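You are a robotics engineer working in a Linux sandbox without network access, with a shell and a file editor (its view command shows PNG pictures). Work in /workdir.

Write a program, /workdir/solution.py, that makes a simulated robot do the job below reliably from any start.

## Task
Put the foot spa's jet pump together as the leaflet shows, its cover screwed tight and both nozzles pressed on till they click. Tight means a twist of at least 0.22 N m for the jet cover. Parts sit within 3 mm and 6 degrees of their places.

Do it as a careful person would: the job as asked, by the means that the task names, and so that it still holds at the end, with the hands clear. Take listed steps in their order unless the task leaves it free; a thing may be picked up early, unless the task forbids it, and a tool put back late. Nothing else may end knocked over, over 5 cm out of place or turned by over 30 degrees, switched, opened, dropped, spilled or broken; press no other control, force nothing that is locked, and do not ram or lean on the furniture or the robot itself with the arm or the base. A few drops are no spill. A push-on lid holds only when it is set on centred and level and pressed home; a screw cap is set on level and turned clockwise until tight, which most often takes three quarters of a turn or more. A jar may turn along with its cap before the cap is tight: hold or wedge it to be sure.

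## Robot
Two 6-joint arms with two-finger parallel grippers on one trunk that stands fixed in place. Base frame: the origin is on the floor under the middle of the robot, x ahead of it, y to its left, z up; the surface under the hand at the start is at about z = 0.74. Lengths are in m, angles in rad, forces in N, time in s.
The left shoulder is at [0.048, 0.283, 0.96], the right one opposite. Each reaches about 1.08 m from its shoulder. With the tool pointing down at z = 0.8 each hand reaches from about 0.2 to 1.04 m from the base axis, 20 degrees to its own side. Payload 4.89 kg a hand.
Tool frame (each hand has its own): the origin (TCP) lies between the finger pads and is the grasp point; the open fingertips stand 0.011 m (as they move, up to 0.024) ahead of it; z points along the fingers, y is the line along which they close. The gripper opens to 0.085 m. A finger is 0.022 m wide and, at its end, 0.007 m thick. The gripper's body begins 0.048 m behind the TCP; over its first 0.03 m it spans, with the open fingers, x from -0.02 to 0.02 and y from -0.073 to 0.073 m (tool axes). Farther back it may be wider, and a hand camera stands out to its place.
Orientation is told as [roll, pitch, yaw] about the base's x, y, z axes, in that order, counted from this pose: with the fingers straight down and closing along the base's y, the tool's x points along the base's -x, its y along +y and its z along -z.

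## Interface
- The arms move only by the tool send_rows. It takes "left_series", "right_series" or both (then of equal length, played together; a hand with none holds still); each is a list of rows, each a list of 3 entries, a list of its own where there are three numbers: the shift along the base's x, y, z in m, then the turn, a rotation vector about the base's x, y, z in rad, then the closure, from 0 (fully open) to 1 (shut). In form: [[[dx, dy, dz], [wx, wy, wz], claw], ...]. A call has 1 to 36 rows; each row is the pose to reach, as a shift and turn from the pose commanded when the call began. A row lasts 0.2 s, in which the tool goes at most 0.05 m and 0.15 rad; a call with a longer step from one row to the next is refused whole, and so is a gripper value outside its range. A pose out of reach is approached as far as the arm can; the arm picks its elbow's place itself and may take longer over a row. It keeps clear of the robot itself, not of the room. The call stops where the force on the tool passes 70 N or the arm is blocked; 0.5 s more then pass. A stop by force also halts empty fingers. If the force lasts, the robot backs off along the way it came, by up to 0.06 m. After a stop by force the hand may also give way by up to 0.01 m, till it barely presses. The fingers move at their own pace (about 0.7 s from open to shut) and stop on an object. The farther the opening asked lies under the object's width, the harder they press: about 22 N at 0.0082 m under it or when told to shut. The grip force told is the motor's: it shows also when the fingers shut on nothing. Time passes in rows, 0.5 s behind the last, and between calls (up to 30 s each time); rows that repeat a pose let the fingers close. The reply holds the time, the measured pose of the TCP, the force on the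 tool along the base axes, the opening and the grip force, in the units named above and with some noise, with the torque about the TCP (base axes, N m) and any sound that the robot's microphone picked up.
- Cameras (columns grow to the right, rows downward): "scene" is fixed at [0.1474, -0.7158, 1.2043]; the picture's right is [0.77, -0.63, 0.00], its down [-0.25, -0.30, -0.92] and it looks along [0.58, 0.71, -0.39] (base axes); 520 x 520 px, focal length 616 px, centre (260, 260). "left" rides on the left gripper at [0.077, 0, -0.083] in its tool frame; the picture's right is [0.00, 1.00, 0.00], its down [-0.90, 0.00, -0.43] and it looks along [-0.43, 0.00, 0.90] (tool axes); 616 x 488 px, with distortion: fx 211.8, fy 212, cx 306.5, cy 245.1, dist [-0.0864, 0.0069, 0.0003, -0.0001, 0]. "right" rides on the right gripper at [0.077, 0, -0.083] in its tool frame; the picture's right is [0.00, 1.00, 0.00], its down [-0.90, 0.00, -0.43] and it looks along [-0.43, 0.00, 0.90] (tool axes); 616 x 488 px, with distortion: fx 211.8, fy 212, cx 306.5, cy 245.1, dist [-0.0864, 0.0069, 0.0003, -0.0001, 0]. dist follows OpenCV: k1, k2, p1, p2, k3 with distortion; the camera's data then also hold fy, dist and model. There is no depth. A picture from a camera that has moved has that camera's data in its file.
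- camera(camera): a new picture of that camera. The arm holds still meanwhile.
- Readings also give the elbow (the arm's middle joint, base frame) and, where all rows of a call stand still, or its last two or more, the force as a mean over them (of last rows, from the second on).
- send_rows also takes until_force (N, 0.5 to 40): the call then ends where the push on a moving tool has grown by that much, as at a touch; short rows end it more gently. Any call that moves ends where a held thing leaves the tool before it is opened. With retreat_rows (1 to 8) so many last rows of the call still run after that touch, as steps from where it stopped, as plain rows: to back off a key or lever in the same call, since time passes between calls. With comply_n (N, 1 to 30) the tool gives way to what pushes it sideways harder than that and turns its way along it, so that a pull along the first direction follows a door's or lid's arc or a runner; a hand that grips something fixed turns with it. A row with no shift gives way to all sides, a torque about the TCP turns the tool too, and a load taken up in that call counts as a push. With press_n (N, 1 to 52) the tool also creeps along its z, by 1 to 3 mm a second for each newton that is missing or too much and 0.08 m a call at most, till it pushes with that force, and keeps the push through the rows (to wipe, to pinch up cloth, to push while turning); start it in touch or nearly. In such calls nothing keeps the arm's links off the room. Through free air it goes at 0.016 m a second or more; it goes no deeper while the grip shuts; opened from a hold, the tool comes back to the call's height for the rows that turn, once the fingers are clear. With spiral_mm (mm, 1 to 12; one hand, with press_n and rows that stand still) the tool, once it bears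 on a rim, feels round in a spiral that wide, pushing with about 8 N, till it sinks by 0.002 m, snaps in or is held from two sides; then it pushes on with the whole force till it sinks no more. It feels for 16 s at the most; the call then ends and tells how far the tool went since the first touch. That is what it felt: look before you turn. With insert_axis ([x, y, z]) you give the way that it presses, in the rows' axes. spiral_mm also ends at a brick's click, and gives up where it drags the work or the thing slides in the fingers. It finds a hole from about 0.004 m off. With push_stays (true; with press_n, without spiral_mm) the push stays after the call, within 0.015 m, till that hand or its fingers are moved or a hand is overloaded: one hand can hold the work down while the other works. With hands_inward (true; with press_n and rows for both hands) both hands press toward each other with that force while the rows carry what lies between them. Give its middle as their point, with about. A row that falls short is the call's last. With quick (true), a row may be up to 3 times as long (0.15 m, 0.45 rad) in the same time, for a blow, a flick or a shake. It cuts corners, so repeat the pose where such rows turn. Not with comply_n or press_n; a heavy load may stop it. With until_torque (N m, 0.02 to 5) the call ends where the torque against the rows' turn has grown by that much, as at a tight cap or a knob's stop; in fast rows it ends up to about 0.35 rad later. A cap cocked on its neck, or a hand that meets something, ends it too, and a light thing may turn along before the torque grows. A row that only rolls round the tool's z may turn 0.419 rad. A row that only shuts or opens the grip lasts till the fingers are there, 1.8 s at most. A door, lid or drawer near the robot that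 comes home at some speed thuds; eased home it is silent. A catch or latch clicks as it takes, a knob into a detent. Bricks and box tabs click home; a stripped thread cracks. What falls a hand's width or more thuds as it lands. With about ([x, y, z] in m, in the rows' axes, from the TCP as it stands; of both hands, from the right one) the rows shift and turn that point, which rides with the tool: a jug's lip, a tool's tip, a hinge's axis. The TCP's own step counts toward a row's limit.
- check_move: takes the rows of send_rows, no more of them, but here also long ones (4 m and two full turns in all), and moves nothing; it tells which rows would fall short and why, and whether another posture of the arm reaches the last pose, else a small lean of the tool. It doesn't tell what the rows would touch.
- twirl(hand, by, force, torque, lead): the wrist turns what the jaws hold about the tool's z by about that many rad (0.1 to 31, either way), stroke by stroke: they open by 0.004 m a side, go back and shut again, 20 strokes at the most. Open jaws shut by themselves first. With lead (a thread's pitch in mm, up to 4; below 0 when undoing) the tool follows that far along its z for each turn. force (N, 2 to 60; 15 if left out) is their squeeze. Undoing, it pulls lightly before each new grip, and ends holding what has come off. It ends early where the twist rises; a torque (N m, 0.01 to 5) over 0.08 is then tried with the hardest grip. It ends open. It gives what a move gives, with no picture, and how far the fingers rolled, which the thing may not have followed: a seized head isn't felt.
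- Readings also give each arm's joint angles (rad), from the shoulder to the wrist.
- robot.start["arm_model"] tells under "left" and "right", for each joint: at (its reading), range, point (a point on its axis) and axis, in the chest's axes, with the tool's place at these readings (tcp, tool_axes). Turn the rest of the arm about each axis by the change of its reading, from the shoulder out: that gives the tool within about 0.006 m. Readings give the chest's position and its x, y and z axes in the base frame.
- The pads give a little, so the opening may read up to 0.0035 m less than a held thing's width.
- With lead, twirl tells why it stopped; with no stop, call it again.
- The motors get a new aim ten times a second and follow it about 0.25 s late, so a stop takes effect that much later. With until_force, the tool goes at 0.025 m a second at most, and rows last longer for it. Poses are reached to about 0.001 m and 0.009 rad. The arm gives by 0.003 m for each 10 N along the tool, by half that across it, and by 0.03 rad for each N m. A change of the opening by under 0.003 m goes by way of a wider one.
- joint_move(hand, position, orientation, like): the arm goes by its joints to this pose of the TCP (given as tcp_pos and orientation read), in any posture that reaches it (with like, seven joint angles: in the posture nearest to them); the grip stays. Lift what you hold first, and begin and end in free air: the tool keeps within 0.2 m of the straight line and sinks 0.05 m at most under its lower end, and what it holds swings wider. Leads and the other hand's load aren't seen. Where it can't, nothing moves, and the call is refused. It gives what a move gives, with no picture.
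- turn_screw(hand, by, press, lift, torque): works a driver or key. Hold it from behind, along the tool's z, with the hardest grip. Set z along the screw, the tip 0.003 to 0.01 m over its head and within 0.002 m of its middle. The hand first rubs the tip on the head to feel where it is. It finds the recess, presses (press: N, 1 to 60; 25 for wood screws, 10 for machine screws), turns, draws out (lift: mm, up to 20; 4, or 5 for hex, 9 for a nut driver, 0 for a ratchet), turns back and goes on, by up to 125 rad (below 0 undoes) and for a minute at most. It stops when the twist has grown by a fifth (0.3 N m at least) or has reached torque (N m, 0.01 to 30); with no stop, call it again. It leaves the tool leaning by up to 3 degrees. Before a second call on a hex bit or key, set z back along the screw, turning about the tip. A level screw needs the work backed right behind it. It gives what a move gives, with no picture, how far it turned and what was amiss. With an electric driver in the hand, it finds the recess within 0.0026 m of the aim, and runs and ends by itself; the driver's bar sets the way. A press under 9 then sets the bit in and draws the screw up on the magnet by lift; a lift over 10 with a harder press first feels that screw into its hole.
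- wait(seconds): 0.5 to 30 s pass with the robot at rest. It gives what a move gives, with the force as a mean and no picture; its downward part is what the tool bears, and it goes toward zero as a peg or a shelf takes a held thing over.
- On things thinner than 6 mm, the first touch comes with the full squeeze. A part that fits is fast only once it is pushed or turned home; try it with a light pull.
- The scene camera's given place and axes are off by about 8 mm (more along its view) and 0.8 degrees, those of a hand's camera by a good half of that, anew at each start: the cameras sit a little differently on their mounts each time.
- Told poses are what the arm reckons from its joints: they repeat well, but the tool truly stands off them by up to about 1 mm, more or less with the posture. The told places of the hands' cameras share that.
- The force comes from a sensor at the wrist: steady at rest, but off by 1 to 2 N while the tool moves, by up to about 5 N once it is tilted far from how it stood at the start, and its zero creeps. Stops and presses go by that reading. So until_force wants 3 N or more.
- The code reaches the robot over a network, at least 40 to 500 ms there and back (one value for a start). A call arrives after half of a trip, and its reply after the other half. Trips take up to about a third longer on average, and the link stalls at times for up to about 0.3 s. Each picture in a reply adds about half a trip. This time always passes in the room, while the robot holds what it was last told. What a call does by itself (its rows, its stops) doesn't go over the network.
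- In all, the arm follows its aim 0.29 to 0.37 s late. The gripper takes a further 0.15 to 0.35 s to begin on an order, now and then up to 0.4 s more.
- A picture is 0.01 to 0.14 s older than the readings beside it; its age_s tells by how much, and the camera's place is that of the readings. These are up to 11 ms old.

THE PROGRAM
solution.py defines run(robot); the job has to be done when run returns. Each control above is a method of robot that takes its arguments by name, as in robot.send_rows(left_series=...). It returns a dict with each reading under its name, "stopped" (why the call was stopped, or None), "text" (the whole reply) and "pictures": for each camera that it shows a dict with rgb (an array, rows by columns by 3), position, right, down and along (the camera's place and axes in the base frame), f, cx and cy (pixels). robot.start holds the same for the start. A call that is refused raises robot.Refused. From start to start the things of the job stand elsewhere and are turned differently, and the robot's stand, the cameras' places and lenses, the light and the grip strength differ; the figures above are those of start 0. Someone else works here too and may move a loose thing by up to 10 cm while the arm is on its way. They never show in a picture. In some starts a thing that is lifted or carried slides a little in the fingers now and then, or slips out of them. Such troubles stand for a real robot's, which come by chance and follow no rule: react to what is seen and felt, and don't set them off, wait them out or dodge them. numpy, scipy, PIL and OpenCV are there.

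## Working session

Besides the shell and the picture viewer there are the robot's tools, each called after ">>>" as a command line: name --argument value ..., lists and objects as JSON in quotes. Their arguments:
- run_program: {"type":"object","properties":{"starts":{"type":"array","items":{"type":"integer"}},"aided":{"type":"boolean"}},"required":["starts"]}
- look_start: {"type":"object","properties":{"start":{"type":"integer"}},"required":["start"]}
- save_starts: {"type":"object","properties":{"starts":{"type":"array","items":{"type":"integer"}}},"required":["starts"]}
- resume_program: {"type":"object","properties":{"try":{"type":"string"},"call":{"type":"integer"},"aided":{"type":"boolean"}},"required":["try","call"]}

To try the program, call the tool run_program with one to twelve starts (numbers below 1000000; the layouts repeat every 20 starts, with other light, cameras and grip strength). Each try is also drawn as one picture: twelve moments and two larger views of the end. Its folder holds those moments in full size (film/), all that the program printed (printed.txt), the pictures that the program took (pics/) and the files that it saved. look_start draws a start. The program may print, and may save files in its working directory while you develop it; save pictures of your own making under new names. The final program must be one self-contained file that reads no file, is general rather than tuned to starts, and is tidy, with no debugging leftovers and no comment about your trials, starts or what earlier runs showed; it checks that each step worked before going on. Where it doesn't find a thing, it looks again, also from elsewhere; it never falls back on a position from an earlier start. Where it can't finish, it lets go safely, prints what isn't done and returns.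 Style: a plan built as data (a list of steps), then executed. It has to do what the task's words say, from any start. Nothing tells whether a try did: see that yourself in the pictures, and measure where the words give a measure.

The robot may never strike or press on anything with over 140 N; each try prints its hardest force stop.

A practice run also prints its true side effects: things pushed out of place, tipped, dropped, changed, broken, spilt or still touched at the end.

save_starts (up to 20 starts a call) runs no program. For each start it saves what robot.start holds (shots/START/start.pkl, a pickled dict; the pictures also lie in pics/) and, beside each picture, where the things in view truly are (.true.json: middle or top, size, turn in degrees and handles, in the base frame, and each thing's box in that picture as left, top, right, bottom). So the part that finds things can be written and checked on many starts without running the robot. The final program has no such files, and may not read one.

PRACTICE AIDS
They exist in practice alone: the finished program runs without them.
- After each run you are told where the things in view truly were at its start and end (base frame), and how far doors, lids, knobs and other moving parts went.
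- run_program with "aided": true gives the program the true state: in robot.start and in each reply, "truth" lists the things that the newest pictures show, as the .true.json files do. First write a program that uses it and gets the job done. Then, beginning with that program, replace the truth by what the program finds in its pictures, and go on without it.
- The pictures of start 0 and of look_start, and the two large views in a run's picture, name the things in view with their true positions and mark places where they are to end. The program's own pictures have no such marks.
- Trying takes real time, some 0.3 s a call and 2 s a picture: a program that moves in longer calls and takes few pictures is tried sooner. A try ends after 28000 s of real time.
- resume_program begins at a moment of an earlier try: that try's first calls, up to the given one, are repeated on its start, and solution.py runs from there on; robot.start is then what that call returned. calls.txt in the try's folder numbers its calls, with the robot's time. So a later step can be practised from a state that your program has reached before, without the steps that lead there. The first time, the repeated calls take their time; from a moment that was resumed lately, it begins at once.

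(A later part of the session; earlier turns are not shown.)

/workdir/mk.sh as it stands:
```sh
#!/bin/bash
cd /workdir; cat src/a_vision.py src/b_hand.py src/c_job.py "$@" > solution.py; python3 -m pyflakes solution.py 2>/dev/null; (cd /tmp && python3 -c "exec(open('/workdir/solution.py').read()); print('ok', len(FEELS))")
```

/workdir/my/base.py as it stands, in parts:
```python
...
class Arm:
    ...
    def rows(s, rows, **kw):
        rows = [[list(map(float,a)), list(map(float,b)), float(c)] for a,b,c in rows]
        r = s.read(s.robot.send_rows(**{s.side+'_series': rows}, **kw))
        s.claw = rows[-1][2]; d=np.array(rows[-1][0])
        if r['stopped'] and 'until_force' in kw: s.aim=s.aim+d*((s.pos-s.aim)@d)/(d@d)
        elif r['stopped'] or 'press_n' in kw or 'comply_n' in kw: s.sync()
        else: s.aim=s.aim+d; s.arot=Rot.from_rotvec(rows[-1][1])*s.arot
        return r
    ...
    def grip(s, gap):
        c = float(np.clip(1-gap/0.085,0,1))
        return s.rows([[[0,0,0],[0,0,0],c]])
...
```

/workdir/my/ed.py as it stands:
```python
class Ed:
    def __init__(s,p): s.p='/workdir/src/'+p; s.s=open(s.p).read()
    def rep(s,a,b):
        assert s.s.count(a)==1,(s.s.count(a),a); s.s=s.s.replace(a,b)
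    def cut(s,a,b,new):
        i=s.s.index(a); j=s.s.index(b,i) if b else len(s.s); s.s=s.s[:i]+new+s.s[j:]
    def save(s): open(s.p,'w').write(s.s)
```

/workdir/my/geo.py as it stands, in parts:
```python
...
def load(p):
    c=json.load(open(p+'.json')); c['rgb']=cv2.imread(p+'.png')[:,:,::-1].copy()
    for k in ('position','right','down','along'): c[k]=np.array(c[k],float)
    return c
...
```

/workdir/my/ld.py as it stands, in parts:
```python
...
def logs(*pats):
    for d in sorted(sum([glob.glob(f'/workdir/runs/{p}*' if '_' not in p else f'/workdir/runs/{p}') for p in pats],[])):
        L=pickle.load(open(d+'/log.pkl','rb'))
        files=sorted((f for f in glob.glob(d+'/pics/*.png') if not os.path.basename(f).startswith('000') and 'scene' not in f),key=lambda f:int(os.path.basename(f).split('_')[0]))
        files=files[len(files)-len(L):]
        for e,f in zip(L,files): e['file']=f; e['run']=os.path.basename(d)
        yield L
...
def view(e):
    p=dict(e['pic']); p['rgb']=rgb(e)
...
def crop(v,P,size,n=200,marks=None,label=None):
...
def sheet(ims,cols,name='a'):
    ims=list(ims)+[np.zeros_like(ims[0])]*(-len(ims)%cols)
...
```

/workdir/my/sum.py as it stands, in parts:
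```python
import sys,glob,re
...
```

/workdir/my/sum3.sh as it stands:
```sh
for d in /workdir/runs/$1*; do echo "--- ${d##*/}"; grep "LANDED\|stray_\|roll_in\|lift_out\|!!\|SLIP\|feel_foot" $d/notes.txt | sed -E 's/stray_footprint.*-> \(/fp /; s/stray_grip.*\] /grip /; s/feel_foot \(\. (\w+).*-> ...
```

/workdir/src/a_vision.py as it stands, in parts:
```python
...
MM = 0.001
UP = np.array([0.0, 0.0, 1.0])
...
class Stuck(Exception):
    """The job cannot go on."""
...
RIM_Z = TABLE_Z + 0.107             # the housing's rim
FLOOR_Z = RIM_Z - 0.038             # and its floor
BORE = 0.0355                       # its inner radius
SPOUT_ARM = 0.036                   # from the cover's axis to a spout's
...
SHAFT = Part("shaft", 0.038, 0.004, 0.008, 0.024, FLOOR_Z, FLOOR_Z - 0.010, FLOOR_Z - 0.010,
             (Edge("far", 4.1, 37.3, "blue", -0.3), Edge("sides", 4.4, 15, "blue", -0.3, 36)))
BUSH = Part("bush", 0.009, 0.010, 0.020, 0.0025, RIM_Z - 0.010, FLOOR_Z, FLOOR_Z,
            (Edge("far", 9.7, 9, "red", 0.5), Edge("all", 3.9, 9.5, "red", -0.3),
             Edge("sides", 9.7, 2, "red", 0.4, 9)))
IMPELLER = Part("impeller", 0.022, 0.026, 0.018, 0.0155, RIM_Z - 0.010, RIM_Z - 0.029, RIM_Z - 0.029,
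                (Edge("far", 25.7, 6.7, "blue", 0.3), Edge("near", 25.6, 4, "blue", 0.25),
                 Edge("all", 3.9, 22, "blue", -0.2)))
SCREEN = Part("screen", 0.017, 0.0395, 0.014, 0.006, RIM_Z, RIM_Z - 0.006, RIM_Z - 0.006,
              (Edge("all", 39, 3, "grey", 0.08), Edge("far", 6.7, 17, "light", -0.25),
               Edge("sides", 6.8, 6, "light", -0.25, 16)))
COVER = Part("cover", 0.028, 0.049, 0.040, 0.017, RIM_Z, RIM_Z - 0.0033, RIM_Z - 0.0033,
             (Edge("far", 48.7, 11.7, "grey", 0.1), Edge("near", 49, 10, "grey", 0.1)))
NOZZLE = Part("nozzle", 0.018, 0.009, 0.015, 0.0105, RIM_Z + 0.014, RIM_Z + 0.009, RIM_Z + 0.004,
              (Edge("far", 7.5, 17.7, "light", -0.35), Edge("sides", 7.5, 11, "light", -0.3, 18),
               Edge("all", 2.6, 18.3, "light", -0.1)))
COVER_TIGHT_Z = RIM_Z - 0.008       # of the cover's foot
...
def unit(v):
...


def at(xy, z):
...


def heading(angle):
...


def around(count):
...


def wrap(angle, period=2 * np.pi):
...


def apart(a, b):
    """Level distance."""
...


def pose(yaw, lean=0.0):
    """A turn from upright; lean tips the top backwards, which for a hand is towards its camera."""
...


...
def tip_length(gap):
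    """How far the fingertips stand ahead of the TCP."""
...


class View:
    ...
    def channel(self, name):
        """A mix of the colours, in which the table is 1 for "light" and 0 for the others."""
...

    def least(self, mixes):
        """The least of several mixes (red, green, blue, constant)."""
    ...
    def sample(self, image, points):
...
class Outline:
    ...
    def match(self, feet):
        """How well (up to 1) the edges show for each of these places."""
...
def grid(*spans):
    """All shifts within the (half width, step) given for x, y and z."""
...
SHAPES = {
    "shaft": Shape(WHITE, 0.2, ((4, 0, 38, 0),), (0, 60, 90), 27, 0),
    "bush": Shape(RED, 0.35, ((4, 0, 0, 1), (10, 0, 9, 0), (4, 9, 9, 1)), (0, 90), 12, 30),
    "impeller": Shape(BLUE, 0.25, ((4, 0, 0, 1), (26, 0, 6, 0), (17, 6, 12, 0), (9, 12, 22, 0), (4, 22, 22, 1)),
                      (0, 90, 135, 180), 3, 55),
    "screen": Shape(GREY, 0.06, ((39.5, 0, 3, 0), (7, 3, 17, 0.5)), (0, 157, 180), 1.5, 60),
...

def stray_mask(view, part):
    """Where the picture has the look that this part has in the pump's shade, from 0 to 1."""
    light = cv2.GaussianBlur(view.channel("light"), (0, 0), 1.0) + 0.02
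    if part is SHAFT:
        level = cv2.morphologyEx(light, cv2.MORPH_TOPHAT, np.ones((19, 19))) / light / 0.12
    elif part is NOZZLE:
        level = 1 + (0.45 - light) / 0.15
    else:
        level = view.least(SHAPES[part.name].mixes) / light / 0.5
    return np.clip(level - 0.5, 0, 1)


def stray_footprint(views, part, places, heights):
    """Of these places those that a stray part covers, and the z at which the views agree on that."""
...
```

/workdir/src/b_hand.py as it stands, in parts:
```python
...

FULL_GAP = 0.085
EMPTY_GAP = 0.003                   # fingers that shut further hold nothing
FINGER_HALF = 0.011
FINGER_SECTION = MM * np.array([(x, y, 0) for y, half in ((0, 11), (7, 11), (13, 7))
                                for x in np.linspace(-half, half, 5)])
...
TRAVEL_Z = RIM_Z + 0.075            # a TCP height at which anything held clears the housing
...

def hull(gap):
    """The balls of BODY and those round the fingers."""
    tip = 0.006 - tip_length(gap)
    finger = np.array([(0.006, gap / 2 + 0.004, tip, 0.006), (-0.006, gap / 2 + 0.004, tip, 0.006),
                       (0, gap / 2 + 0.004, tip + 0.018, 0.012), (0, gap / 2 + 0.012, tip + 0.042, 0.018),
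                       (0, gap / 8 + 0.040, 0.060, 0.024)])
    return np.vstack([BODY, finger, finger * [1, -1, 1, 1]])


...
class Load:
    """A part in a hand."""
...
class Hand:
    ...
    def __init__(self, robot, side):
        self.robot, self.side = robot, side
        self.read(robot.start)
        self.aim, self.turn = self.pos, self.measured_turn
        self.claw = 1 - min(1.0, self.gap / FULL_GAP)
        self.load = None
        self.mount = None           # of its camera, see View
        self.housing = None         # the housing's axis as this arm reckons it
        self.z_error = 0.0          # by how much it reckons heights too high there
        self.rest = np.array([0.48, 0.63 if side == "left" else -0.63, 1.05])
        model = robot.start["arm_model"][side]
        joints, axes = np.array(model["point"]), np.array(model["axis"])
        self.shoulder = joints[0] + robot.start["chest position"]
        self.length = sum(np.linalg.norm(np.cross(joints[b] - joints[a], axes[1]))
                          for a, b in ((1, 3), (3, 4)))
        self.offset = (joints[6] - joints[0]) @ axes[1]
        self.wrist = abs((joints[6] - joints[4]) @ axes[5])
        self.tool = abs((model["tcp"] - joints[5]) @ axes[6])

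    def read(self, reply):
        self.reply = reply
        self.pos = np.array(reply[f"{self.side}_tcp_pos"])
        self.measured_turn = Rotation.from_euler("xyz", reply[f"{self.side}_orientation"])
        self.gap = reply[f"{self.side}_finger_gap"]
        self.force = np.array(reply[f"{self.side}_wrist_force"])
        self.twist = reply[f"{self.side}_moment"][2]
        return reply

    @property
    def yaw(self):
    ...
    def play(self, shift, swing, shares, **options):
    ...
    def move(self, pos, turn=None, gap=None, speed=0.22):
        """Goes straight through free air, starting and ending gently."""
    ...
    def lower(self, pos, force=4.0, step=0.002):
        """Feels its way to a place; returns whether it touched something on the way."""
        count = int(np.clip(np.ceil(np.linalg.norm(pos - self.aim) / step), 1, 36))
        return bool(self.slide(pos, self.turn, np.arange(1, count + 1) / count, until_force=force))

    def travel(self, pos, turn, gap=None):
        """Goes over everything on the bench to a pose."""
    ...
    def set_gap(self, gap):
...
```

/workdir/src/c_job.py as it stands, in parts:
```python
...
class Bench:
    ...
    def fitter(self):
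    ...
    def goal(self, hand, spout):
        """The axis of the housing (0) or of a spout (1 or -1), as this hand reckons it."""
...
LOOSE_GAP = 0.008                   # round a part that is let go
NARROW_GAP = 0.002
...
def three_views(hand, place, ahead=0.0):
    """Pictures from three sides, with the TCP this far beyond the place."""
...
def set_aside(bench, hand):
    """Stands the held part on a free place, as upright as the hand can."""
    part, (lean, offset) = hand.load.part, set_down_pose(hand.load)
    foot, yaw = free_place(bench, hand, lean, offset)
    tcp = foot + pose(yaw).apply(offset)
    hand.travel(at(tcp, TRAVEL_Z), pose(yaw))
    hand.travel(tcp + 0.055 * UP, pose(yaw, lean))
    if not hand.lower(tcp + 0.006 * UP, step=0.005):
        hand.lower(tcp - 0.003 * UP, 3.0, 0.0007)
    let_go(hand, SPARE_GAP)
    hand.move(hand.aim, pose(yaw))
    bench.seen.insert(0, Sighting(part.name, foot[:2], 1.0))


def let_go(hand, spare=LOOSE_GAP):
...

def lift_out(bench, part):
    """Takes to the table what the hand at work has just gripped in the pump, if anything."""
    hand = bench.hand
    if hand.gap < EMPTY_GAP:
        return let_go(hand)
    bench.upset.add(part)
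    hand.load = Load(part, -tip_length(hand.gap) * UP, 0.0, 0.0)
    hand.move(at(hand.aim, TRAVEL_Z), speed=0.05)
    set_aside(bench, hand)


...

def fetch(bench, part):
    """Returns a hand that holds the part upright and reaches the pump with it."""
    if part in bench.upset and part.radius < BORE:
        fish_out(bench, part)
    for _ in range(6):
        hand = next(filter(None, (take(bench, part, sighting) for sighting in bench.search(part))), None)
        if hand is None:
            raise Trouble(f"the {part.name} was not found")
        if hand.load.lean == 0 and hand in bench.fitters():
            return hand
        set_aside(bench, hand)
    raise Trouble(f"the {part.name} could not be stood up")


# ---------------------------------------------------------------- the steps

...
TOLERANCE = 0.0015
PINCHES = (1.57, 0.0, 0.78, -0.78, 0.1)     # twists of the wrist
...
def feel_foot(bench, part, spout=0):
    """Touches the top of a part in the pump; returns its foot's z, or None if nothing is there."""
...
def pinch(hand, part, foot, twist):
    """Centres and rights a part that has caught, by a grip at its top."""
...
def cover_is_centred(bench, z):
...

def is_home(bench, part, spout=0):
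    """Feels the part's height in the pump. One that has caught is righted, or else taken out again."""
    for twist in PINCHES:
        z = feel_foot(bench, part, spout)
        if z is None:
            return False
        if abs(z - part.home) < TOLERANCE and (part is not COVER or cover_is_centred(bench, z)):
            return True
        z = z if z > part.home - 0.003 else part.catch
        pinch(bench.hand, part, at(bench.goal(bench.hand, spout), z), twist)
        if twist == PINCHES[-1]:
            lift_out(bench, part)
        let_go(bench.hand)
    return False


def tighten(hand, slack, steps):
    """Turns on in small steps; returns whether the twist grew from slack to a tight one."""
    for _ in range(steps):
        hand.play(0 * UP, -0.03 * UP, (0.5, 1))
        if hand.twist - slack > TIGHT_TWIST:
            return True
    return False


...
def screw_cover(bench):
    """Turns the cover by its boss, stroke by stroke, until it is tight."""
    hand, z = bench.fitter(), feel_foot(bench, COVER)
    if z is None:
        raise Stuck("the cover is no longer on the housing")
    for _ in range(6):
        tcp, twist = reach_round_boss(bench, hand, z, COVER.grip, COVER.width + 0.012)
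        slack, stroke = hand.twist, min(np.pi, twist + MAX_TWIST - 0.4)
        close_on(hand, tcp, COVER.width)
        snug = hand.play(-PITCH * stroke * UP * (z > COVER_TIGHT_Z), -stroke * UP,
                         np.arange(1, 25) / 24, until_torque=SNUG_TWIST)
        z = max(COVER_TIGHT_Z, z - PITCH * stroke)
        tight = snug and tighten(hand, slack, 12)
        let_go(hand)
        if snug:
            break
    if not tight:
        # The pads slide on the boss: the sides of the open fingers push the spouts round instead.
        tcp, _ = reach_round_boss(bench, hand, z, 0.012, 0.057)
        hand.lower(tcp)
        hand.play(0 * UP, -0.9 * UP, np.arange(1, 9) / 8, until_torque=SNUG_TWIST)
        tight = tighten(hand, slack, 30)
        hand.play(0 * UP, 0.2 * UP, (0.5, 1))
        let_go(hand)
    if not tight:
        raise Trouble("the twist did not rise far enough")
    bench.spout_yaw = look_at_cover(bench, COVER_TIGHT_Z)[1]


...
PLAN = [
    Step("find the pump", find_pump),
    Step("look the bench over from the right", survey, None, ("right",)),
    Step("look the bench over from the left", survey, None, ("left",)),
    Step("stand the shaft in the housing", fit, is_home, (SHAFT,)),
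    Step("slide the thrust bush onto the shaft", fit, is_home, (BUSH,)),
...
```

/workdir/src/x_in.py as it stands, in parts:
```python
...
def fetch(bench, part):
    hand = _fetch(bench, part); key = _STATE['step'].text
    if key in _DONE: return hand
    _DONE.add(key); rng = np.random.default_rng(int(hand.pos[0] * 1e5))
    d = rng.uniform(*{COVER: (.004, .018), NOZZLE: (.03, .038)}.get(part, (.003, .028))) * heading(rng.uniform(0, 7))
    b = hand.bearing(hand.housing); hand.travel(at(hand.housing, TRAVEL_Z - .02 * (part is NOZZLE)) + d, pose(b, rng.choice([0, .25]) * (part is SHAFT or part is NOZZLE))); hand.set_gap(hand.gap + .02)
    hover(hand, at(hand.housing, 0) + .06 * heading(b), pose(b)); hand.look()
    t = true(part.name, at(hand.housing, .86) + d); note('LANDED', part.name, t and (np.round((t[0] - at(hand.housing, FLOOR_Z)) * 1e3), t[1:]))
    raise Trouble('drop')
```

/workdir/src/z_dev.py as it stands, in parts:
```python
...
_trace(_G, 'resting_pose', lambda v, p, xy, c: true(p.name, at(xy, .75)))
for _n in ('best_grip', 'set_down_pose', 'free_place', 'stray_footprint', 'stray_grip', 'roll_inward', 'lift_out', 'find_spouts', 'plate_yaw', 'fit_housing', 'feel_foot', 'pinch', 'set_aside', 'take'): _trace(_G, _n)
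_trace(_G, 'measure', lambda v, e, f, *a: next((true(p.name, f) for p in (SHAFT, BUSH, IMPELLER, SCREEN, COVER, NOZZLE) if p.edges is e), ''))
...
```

```bash
cd /workdir && cat > my/t11.py <<'E'
exec(open('/workdir/my/ld.py').read())
import re
P={p.name:p for p in (SHAFT,BUSH,IMPELLER,SCREEN,COVER,NOZZLE)}
def triples(*runs):
    for L in logs(*runs):
        N=open('/workdir/runs/'+L[0]['run']+'/notes.txt').read()
        byn={e['n']:i for i,e in enumerate(L)}
        sy=None
        for line in N.split('\n'):
            m=re.match(r'(\d+) find_spouts .*\] (\S+)\) ',line)
            if m: sy=float(m[2])
            m=re.match(r'(\d+) stray_footprint \(\(\. \. \.\) (\w+)',line)
            if m:
                i=byn[int(m[1])]; yield P[m[2]],L[i-2:i+1],sy
def places_of(part,h,sy):
    radius, lowest = (COVER.radius, COVER_TIGHT_Z + 0.016) if part is NOZZLE else (BORE, FLOOR_Z + 0.004)
    pl=at(h,0)+grid((radius,.0015),(radius,.0015),(0,1)); m=apart(pl,h); ok=m<radius-MM
    if part is NOZZLE:
        ok&=(m>.021)&(apart(pl,h+SPOUT_ARM*heading(sy)[:2])>.01)&(apart(pl,h-SPOUT_ARM*heading(sy)[:2])>.01)
    elif part is not SHAFT: ok&=m>.004
    return pl[ok],lowest+np.arange(0,.034,.002)
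if __name__=='__main__':
    ims=[];last=None
    for part,E,sy in triples('022'):
        if part.name not in sys.argv[1:]: continue
        V=[view(e) for e in E]; h=E[0]['housing']
        fp,z=stray_footprint(V,part,*places_of(part,h,sy))
        key=(E[0]['run'],len(fp)//12,tuple(np.round(fp.mean(0)*300)) if len(fp) else 0)
        if key==last: continue
        last=key
        ims.append(crop(V[1],at(h,z),.11,160,marks=(fp+z*UP)[::2],label=f"{E[0]['run'][-1]} {E[0]['n']} {len(fp)}"))
    sheet(ims[:48],8)
E
python3 my/t11.py shaft
```

```text
(no output)
```

View /workdir/my/a.png

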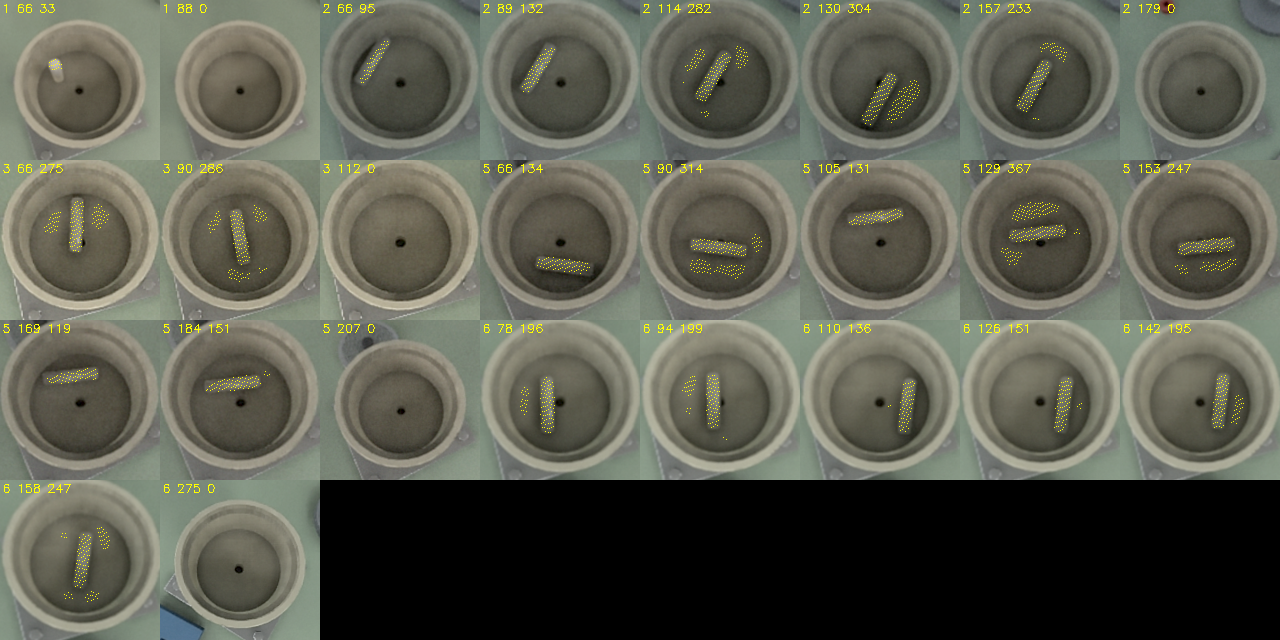

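```bash
cd /workdir && cat > my/t12.py <<'E'
__name__='x'
exec(open('/workdir/my/t11.py').read())
ims=[];last=None
def stray_level(view, part):
    light = cv2.GaussianBlur(view.channel("light"), (0, 0), 1.0) + 0.02
    if part is SHAFT:
        level = cv2.morphologyEx(light, cv2.MORPH_TOPHAT, np.ones((19, 19))) / light / 0.12
    elif part is NOZZLE:
        level = 1 + (0.45 - light) / 0.15
    else:
        level = view.least(SHAPES[part.name].mixes) / light / 0.5
    return level
for part,E,sy in triples('022'):
    if part.name not in sys.argv[1:]: continue
    V=[view(e) for e in E]; h=E[0]['housing']; pl,hs=places_of(part,h,sy)
    fp,z=stray_footprint(V,part,pl,hs)
    key=(E[0]['run'],len(fp)//25,tuple(np.round(fp.mean(0)*200)) if len(fp) else 0)
    if key==last: continue
    last=key
    G=at(h,z)+grid((.05,.00125),(.05,.00125),(0,1)).reshape(81,81,3)
    c=np.nan_to_num([v.sample(stray_level(v,part),G) for v in V]).min(0)
    im=cv2.applyColorMap(np.clip(c*64,0,255).astype(np.uint8),cv2.COLORMAP_JET)[:,:,::-1]
    ims.append(crop(V[1],at(h,z),.11,140,marks=(fp+z*UP)[::3],label=f"{E[0]['run'][-1]} {E[0]['n']} {len(fp)}"))
    ims.append(cv2.resize(np.ascontiguousarray(im.transpose(1,0,2)[::-1,::-1]),(140,140)))
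sheet(ims[:60],10)
E
python3 my/t12.py shaft; cp my/a.png my/b.png; python3 my/t12.py nozzle impeller
```

```text
(no output)
```

View /workdir/my/b.png

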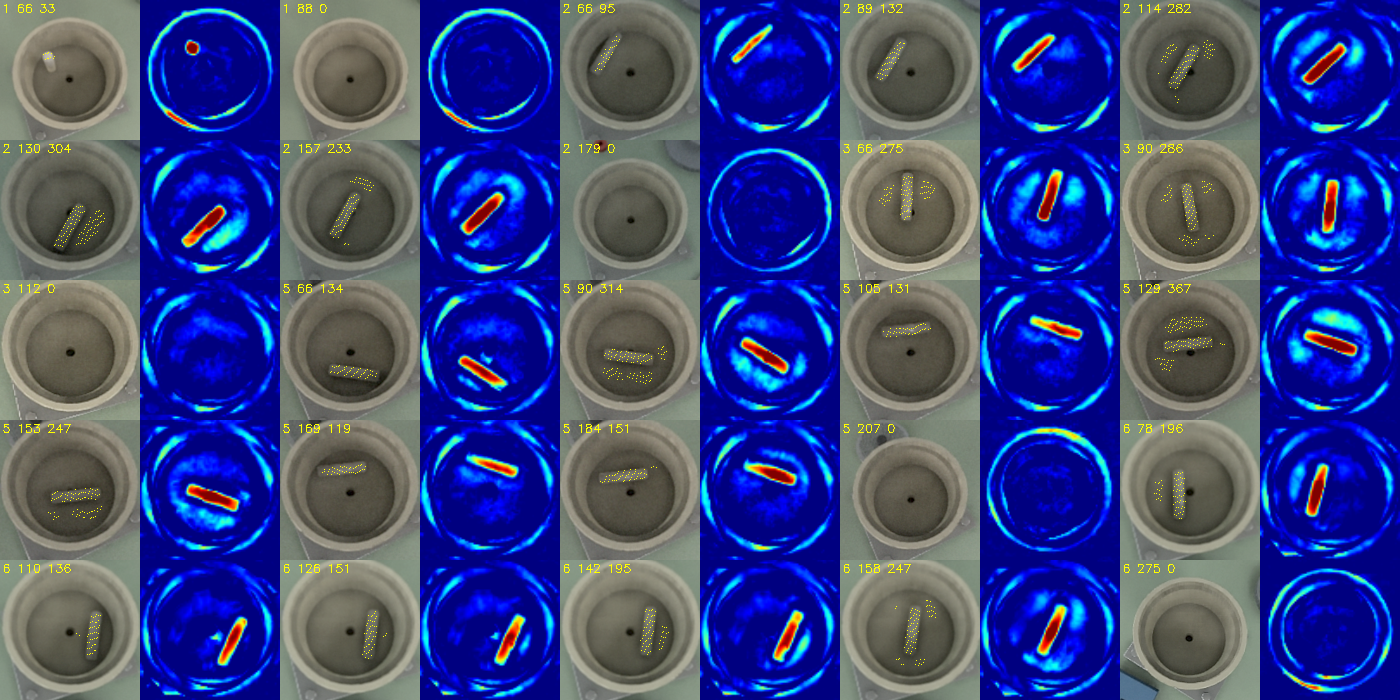

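View /workdir/my/a.png

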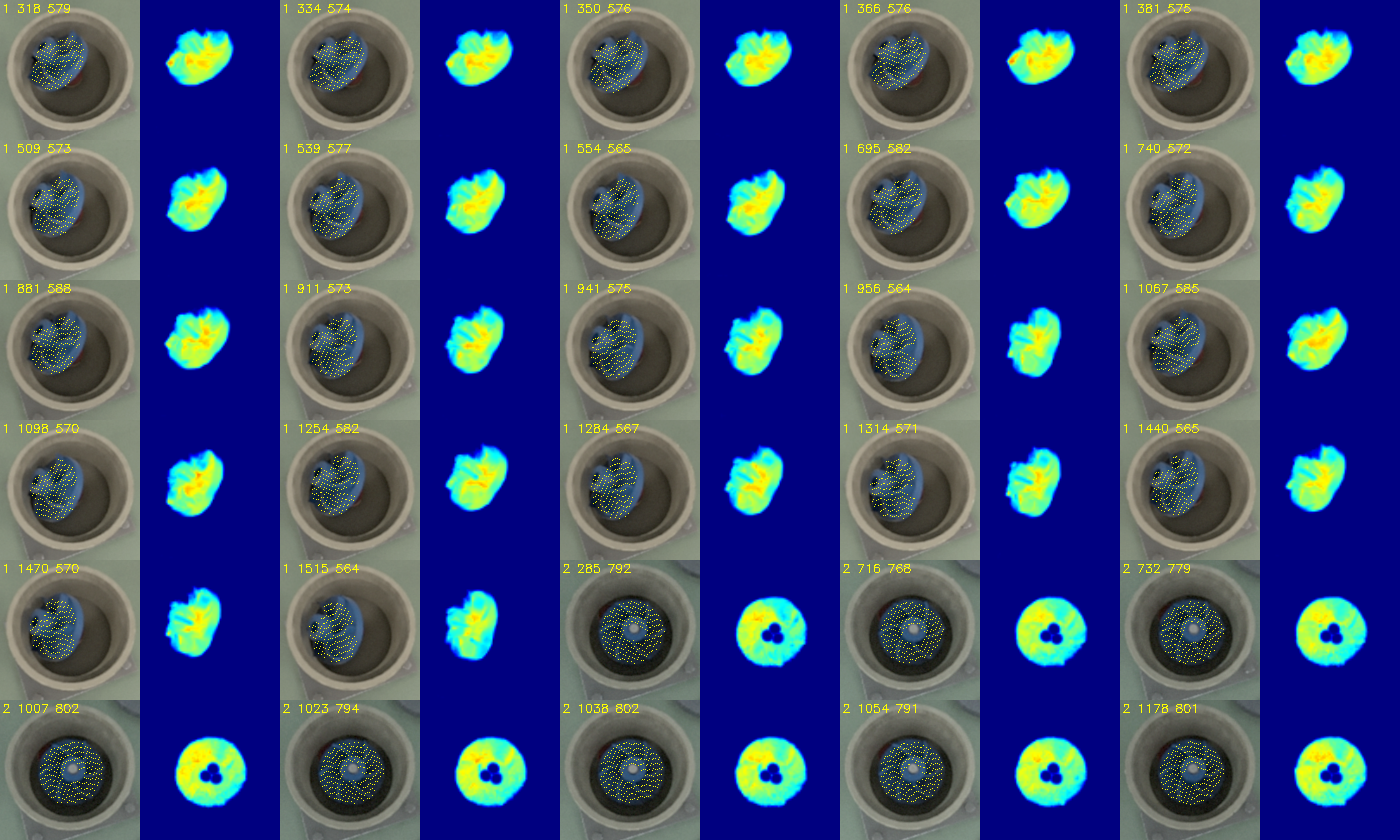

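```bash
cd /workdir && python3 my/t12.py nozzle; grep -n "" runs/022_start5/notes.txt | sed -n '/second nozzle/,$p' | grep "LANDED\|stray_grip\|lower\|set_gap\|feel_foot\|>>" | cut -c1-190 | head -40
```

```text
610:1131 stray_grip (. nozzle arr(57, 3)) -> ([0.7158 -0.013 0] -0.1725 0.0191 0.867) 
611:1135 set_gap (right 0.0191) -> None (0.0195 0)
612:1136 lower (right [0.7158 -0.013 0.885] 3) -> True ([0.7158 -0.0137 0.8931] [-0.4 0 -0.1] None)
613:1138 set_gap (right 0) -> None (0 28.5)
614:1139 set_gap (right 0.008) -> None (0.0081 0.1)
617:1147 stray_grip (. nozzle arr(60, 3)) -> ([0.7114 -0.0076 0] 1.66 0.0276 0.851) 
618:1150 set_gap (right 0.0276) -> None (0.0273 0)
619:1151 lower (right [0.7114 -0.0076 0.8685] 3) -> True ([0.7115 -0.0084 0.8746] [-0.8 -0.5 0.8] None)
620:1153 set_gap (right 0) -> None (0.0177 35.9)
621:1154   >> (heard: pop)
624:1158 lower (right [0.72 0.11 0.77]) -> False ([0.72 0.1088 0.7696] [-0.7 -0.1 0.2] (foot 0.7456))
625:1159 lower (right [0.72 0.11 0.761] 3 0.0007) -> True ([0.7198 0.1087 0.7658] [-1 -0.1 0.4] (foot 0.7418))
626:1160 set_gap (right 0.0397) -> None (0.0397 0.1)
630:1169 stray_grip (. nozzle arr(14, 3)) -> ([0.7098 -0.0167 0] 1.529 0.0141 0.867) 
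631:1172 set_gap (right 0.0141) -> None (0.0143 0.1)
632:1173 lower (right [0.7098 -0.0167 0.8851] 3) -> True ([0.7099 -0.0178 0.8913] [-1.3 0 0.5] None)
633:1175 set_gap (right 0) -> None (0 26.6)
634:1176 set_gap (right 0.008) -> None (0.0081 0.1)
637:1185 stray_grip (. nozzle arr(12, 3)) -> ([0.7102 -0.0168 0] -0.827 0.0133 0.867) 
638:1189 set_gap (right 0.0133) -> None (0.0133 0.1)
639:1190 lower (right [0.7102 -0.0168 0.8851] 3) -> True ([0.71 -0.0179 0.8911] [-0.8 -0.5 0.5] None)
640:1192 set_gap (right 0) -> None (0 25.5)
641:1193 set_gap (right 0.008) -> None (0.0081 0)
644:1201 stray_grip (. nozzle arr(12, 3)) -> ([0.7104 -0.0168 0] 1.791 0.013 0.867) 
645:1204 set_gap (right 0.013) -> None (0.0133 0)
646:1205 lower (right [0.7104 -0.0168 0.8851] 3) -> True ([0.7104 -0.0173 0.8914] [-0.5 -0.3 0.6] None)
647:1207 set_gap (right 0) -> None (0 28.1)
648:1208 set_gap (right 0.008) -> None (0.0081 0)
651:1217 stray_grip (. nozzle arr(10, 3)) -> ([0.7092 -0.0168 0] -1.22 0.0127 0.867) 
652:1221 set_gap (right 0.0127) -> None (0.0124 0)
653:1222 lower (right [0.7092 -0.0168 0.8851] 3) -> True ([0.7088 -0.0183 0.8912] [-0.5 -0.3 0.7] None)
654:1224 set_gap (right 0) -> None (0 26.8)
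655:1225 set_gap (right 0.008) -> None (0.0081 0.1)
662:1242 lower (left [0.7241 0.1109 0.7746]) -> False ([0.7226 0.1111 0.7742] [-0.3 -0.2 0.3] None)
663:1243 set_gap (left 0) -> None (0.0155 36.2)
665:1248 set_gap (left 0.0355) -> None (0.0353 0)
666:1251 LANDED nozzle ([25 34 51] (-123 90))
667:1252 set_gap (left 0.0933) -> None (0.0853 0)
668:1257 set_gap (left 0.007) -> None (0.0059 0.1)
669:1258 lower (left [0.7048 -0.0762 0.8881] 6) -> False ([0.7034 -0.0763 0.8877] [0.2 0.1 1.3] None)
```

View /workdir/my/a.png

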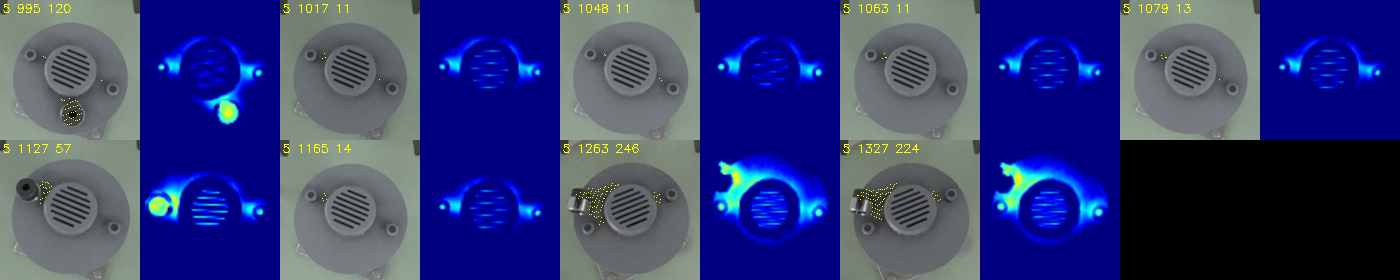

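```bash
cd /workdir && grep -n -B7 -m2 "!! set_aside" runs/022_start6/notes.txt | cut -c1-260; n=$(grep -m1 "!! set_aside" runs/022_start6/notes.txt | cut -d' ' -f1); sed -n "$((n-3)),$((n+3))p" runs/022_start6/calls.txt | cut -c1-330; python3 my/sum.py 018 014 | grep -o "snaps.*" | sort | uniq -c; grep -h "heard" runs/0{14,18}*/notes.txt | sed 's/^[0-9]* *//' | cut -c1-150 | sed -E 's/[0-9.]+/N/g' | sort | uniq -c
```

```text
324-616 feel_foot (. cover 0) -> 0.864 
325-618 set_gap (right 0.085) -> None (0.0853 0.2)
326-619 lower (right [0.6571 0.11 0.9082]) -> False ([0.6568 0.1098 0.9077] [-0.6 0.7 -0.3] None)
327-620 set_gap (right 0) -> None (0.0031 26.3)
328-620 pinch (right cover [0.6571 0.11 0.864] 0.1) -> None 
329-621 set_down_pose (.) -> (0 [0 0 0.024]) 
330-621 free_place (. right 0 [0 0 0.024]) -> ([0.72 -0.07 0.74] 0.3071) 
331:624 !! set_aside (. right) the right arm did not get where it was sent (None)
332-624 !! lift_out (. cover) the right arm did not get where it was sent (None)
333-624 set_down_pose (.) -> (0 [0 0 0.024]) 
334-624 free_place (. right 0 [0 0 0.024]) -> ([0.72 -0.07 0.74] 0.3071) 
335:625 !! set_aside (. right) the right arm did not get where it was sent (None)
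621 1347.1 s send_rows
622 1349.4 s send_rows
623 1350.8 s send_rows
624 1352.6 s send_rows
625 1354.5 s send_rows
626 1356.0 s send_rows
627 1357.4 s send_rows
      1 snaps 1
     23 snaps 2
     47 >> (heard: snap)
```

```bash
cd /workdir && python3 my/sum.py 014 | grep -A3 "snaps 1" | cut -c1-250; grep -h "heard" runs/0{17,19,20,21,22}*/notes.txt | sed 's/^[0-9]* *//' | cut -c1-150 | sed -E 's/[0-9.]+/N/g' | sort | uniq -c; grep -B1 -A1 "snap" runs/0{19,20}*/notes.txt | cut -c1-170 | head -24
```

```text
014:48 7990>7992 8090>ne00/8091 8179>8180 8462/8466/8410>8410 8438>8438 >8439/8393 8570/8509>8514 >ne00/ne00/ne00/ne00/ne00 T0.38 snaps 1
014:49 7988>8000 8093>8099 8177>8191 8411>8419 8442>8448 >8449/8402 8575/8511>8521 8568/8513>8525/8521 T0.43 snaps 2
014:51 7991>7988 8087>ne00/8083 8181>8180 8408>8404 8437>8430 >8432/8389 8571/8512>8503 8570/8511>8505 T0.4 snaps 2
014:52 7990>7988 8089>ne00/8090 8178>8182 8411>8407 8440>8436 >8439/8392 8568/8502>8506 8573/8505>8511 F0.34 T0.39 snaps 2
      1 >> (heard: pop)
     21 >> (heard: snap)
      1 >> (heard: thud stopped in row N (left hand): the held thing left the tool; the commanded pose is now the measured one)
      2 >> (heard: thud stopped in row N (right hand): the held thing left the tool; the commanded pose is now the measured one)
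      4 >> (heard: thud)
runs/019_start4/notes.txt-824 lower (right [0.7064 0.0962 0.8866]) -> True ([0.7065 0.096 0.8917] [0.3 1.1 0.4] (foot 0.8571))
runs/019_start4/notes.txt:825   >> (heard: snap)
runs/019_start4/notes.txt-825 lower (right [0.7064 0.0962 0.8717] 16 0.001) -> True ([0.7066 0.0961 0.8857] [-0.4 0.4 2.3] (foot 0.8511))
--
runs/019_start4/notes.txt-857 lower (right [0.7062 0.0264 0.8866]) -> True ([0.7068 0.0252 0.893] [1.2 -0.5 1.3] (foot 0.8584))
runs/019_start4/notes.txt:858   >> (heard: snap)
runs/019_start4/notes.txt-858 lower (right [0.7062 0.0264 0.873] 16 0.001) -> True ([0.7069 0.026 0.8867] [0.6 -0.4 1.7] (foot 0.8521))
--
runs/019_start62/notes.txt-671 lower (right [0.76 0.0957 0.8867]) -> True ([0.7595 0.0951 0.893] [-1.9 -1.9 0.9] (foot 0.8583))
runs/019_start62/notes.txt:672   >> (heard: snap)
runs/019_start62/notes.txt-672 lower (right [0.76 0.0957 0.873] 16 0.001) -> True ([0.7593 0.0948 0.886] [-1.6 -2.1 1.7] (foot 0.8513))
--
runs/019_start62/notes.txt-693 lower (right [0.7563 0.0252 0.8866]) -> True ([0.7565 0.0239 0.893] [0.2 -2 1.4] (foot 0.8584))
runs/019_start62/notes.txt:694   >> (heard: snap)
runs/019_start62/notes.txt-694 lower (right [0.7563 0.0252 0.873] 16 0.001) -> True ([0.7564 0.0237 0.8864] [-1.3 -2.2 2.2] (foot 0.8518))
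--
runs/020_start4/notes.txt-672 lower (right [0.7096 0.0235 0.8869]) -> True ([0.7101 0.0232 0.8917] [-0.1 1.2 0.4] (foot 0.8568))
runs/020_start4/notes.txt:673   >> (heard: snap)
runs/020_start4/notes.txt-673 lower (right [0.7096 0.0235 0.8717] 16 0.001) -> True ([0.7103 0.0238 0.8856] [-0.8 0.4 1.4] (foot 0.8507))
--
runs/020_start4/notes.txt-694 lower (right [0.7025 0.0945 0.8863]) -> True ([0.7035 0.0949 0.8914] [0 1.3 0.5] (foot 0.8571))
runs/020_start4/notes.txt:695   >> (heard: snap)
runs/020_start4/notes.txt-695 lower (right [0.7025 0.0945 0.8714] 16 0.001) -> True ([0.7034 0.0956 0.8855] [0.2 1.4 1.4] (foot 0.8512))
--
```

```bash
cd /workdir && cp -r src src_bak2 && python3 - <<'E'
import sys; sys.path.insert(0,'my')
from ed import Ed
e=Ed('a_vision.py')
e.cut('def stray_mask(',None,'''# ---------------------------------------------------------------- looking into the housing

def shade_mask(view, part):
    """Where the picture has the look that this part has in the housing's shade, from 0 to 1."""
    light = cv2.GaussianBlur(view.channel("light"), (0, 0), 1.0) + 0.02
    if part is SHAFT:
        level = cv2.morphologyEx(light, cv2.MORPH_TOPHAT, np.ones((19, 19))) / light / 0.22
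    else:
        level = view.least(SHAPES[part.name].mixes) / light / 0.5
    return np.clip(level - 0.5, 0, 1)


def footprint_in_housing(views, part, housing):
    """The places in the housing that this part covers, and the z at which the views agree on them."""
    places = at(housing, 0) + grid((BORE, 0.0015), (BORE, 0.0015), (0, 1))
    places, heights = places[apart(places, housing) < BORE - MM], np.arange(FLOOR_Z + 0.004, RIM_Z, 0.002)
    points = places + heights[:, None, None] * UP
    covered = np.nan_to_num([view.sample(shade_mask(view, part), points) for view in views]).min(0)
    level = covered.sum(1).argmax()
    places = places[covered[level] > 0.5]
    return places[(apart(places[:, None], places) < 0.004).sum(1) > 10], heights[level]
''')
e.save()
e=Ed('b_hand.py')
e.rep('''        self.robot, self.side = robot, side
        self.read''','''        self.robot, self.side = robot, side
        self.click = np.zeros(3)    # where it was when something last clicked home
        self.read''')
e.rep('''        self.twist = reply[f"{self.side}_moment"][2]
        return reply''','''        self.twist = reply[f"{self.side}_moment"][2]
        if "snap" in reply["text"]:
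            self.click = self.pos
        return reply''')
e.save()
e=Ed('c_job.py')
e.rep("hand.travel(tcp + 0.055 * UP, pose(yaw, lean))","hand.travel(tcp + max(0.055, 2 * part.radius) * UP, pose(yaw, lean))")
i=e.s.index('def fetch('); j=e.s.index('# ---------------------------------------------------------------- the steps')
fetch=e.s[i:j].replace('''    if part in bench.upset and part.radius < BORE:
        fish_out(bench, part)
''','')
e.cut('def lift_out(','# ---------------------------------------------------------------- the steps',fetch+'''# ---------------------------------------------------------------- taking stray parts out of the pump

def lift_out(bench, part):
    """Takes to the table what the hand at work has just gripped in the pump, if anything."""
    hand = bench.hand
    if hand.gap < EMPTY_GAP:
        return let_go(hand)
    bench.upset.add(part)
    hand.load = Load(part, -tip_length(hand.gap) * UP, 0.0, 0.0)
    hand.move(at(hand.aim, TRAVEL_Z), speed=0.05)
    return set_aside(bench, hand)


def find_stray(hand, part):
    """The footprint and z of this part if it lies in the housing but off its axis; else None."""
    views = three_views(hand, at(hand.housing, RIM_Z + 0.055), 0.04)
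    footprint, z = footprint_in_housing(views, part, hand.housing)
    if len(footprint) < 8:
        return None
    off = max(apart(footprint.mean(0), hand.housing), apart(footprint, hand.housing).max() - part.radius)
    return (footprint, z) if off > 0.005 else None


def stray_grip(bench, part, footprint):
    """The middle, yaw and gap with which the fingers get deepest round a footprint, and how deep."""
    grips, bearing = [], bench.hand.bearing(bench.housing)
    for twist, shift in product(wrap(around(24) / 2, np.pi), np.arange(-0.01, 0.011, 0.002)):
        turn = pose(bearing + twist)
        x, y, _ = turn.inv().apply(footprint).T
        between = y[abs(x - x.mean() - shift) < FINGER_HALF + MM]
        if len(between):
            middle = np.array([x.mean() + shift, (between.min() + between.max()) / 2, 0])
            gap = min(FULL_GAP, np.ptp(between) + LOOSE_GAP)
            finger = FINGER_SECTION + (0, gap / 2, 0)
            radii = apart(turn.apply(middle + np.vstack([finger, -finger])), bench.hand.housing)
            barred = radii.max() > BORE or (part is not SHAFT and radii.min() < SHAFT.radius)
            depth = RIM_Z if barred else FLOOR_Z
            grips.append((2 * depth + gap + 2 * abs(shift) + 0.004 * abs(twist - bench.twist),
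                          turn.apply(middle), bearing + twist, gap, depth))
    return min(grips, key=lambda grip: grip[0])[1:]


def roll_inward(hand, place):
    """Rolls something that lies against the housing's wall towards the middle, under the fingertips."""
    outward = unit(at(place[:2] - hand.housing, 0))
    tcp = at(hand.housing, FLOOR_Z + tip_length(NARROW_GAP)) + 0.021 * outward
    stroke = np.clip(2 * (0.031 - apart(place, hand.housing)), 0.008, 0.025)
    hand.travel(at(tcp, TRAVEL_Z), hand.level(tcp, np.arctan2(outward[1], outward[0])))
    hand.set_gap(NARROW_GAP)
    hand.lower(tcp, 3.0)
    hand.play(-0.001 * UP, NO_TURN, (0.5, 1))
    hand.play(-stroke * outward, NO_TURN, evenly(12))
    let_go(hand, 0.0)


def fish_out(bench, part):
    """Looks whether the part lies loose in the housing, and takes it out if so; returns whether it did."""
    hand = bench.fitter()
    for tries in range(8):
        stray = find_stray(hand, part)
        if stray is None:
            return tries > 0
        footprint, z = stray
        middle, yaw, gap, depth = stray_grip(bench, part, footprint)
        if depth > z + 0.02 and part is not IMPELLER:
            roll_inward(hand, footprint.mean(0))
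            continue
        hand.travel(at(middle, TRAVEL_Z), pose(yaw))
        hand.set_gap(gap)
        hand.lower(at(middle, depth + tip_length(gap) - 0.006), 3.0)
        hand.move(hand.aim + (tip_length(part.width) - tip_length(gap) + 0.0015) * UP)
        hand.set_gap(0)
        bench.setbacks += 1
        lift_out(bench, part)
    raise Stuck(f"the {part.name} has fallen into the housing and does not come out")


''')
e.cut('def is_home(','def tighten(','''def sits_right(bench, part, spout, z):
    """Whether a part with its foot at this z is home: the cover also centred, a nozzle clicked on."""
    if z is None or abs(z - part.home) > TOLERANCE:
        return False
    if part is NOZZLE:
        return apart(bench.hand.click, bench.goal(bench.hand, spout)) < NOZZLE.radius
    return part is not COVER or cover_is_centred(bench, z)


def is_home(bench, part, spout=0):
    """Feels the part's height in the pump. One that has caught is righted, or else taken out again."""
    for twist in PINCHES:
        z = feel_foot(bench, part, spout)
        home = sits_right(bench, part, spout, z)
        if part.radius < BORE and (part in bench.upset or not home) and fish_out(bench, part):
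            return False
        if home or z is None:
            return bool(home)
        z = z if z > part.home - 0.003 else part.catch
        pinch(bench.hand, part, at(bench.goal(bench.hand, spout), z), twist)
        if twist != PINCHES[-1]:
            let_go(bench.hand)
    lift_out(bench, part)
    return False


''')
e.rep("np.arange(1, 25) / 24","evenly(24)")
e.rep("np.arange(1, 9) / 8","evenly(8)")
e.s=e.s.replace("hand.play(0 * UP,","hand.play(NO_SHIFT,")
e.save()
e=Ed('b_hand.py')
e.rep("np.arange(1, count + 1) / count","evenly(count)")
e.rep('''def hull(gap):''','''def evenly(count):
    """The shares of a way that is gone in so many equal rows."""
    return np.arange(1, count + 1) / count


def hull(gap):''')
e.rep('''FULL_GAP = 0.085
''','''NO_SHIFT = NO_TURN = np.zeros(3)
FULL_GAP = 0.085
''')
e.save()
e=Ed('z_dev.py'); e.rep("'stray_footprint'","'footprint_in_housing', 'fish_out'"); e.save()
E
sed -i 's/stray_footprint/footprint_in_housing/; s/"LANDED\\|stray_/"LANDED\\|footprint_in\\|stray_/' my/sum3.sh
python3 -c "
import pickle;d=pickle.load(open('/workdir/shots/0/start.pkl','rb'));print(d.keys());print(d['text'][:1500])"
sed -i 's/if key in _DONE: return hand/if key in _DONE or part is COVER: return hand/' src/x_in.py; ./mk.sh src/z_dev.py src/x_in.py
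```

```text
dict_keys(['stopped', 'text', 't', 'left_tcp_pos', 'left_orientation', 'left_wrist_force', 'left_moment', 'left_finger_gap', 'left_finger_force', 'left_joint angles', 'left_elbow', 'right_tcp_pos', 'right_orientation', 'right_wrist_force', 'right_moment', 'right_finger_gap', 'right_finger_force', 'right_joint angles', 'right_elbow', 'chest position', 'chest axes', 'pictures', 'arm_model'])
t: 0.0
left_tcp_pos: [0.566, 0.2393, 1.1329]
left_orientation: [0.0, 0.0, 0.0]
left_wrist_force: [0.0, 0.0, 0.0]
left_moment: [0.0, 0.0, 0.0]
left_finger_gap: 0.0853
left_finger_force: 0.1
left_joint angles: [0.091, 0.066, 0.0, 1.527, 1.593, 1.571, 0.089]
left_elbow: [0.088, 0.41, 1.384]
right_tcp_pos: [0.546, -0.2844, 1.0837]
right_orientation: [0.0, 0.0, 0.0]
right_wrist_force: [0.0, 0.0, 0.0]
right_moment: [0.0, 0.0, 0.0]
right_finger_gap: 0.0853
right_finger_force: 0.1
right_joint angles: [0.003, -0.002, 0.0, 1.724, 1.723, 1.571, 0.003]
right_elbow: [0.0592, -0.4129, 1.385]
chest position: [-0.0002, 0.0, 0.9599]
chest axes: [[1.0, -0.0004, 0.0], [0.0004, 1.0, 0.0], [0.0, 0.0, 1.0]]
ok 40
```

```bash
cd /workdir && python3 - <<'E'
import sys; sys.path.insert(0,'my')
from ed import Ed
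e=Ed('c_job.py')
e.rep('''        if part.radius < BORE and (part in bench.upset or not home) and fish_out(bench, part):
''','''        in_doubt = part in bench.upset or not home
        if in_doubt and part in (SHAFT, BUSH, IMPELLER) and fish_out(bench, part):
''')
e.save()
E
cat >> src/x_in.py <<'E'
PLAN[:] = PLAN[:7]
E
./mk.sh src/z_dev.py src/x_in.py
```

```text
ok 40
```

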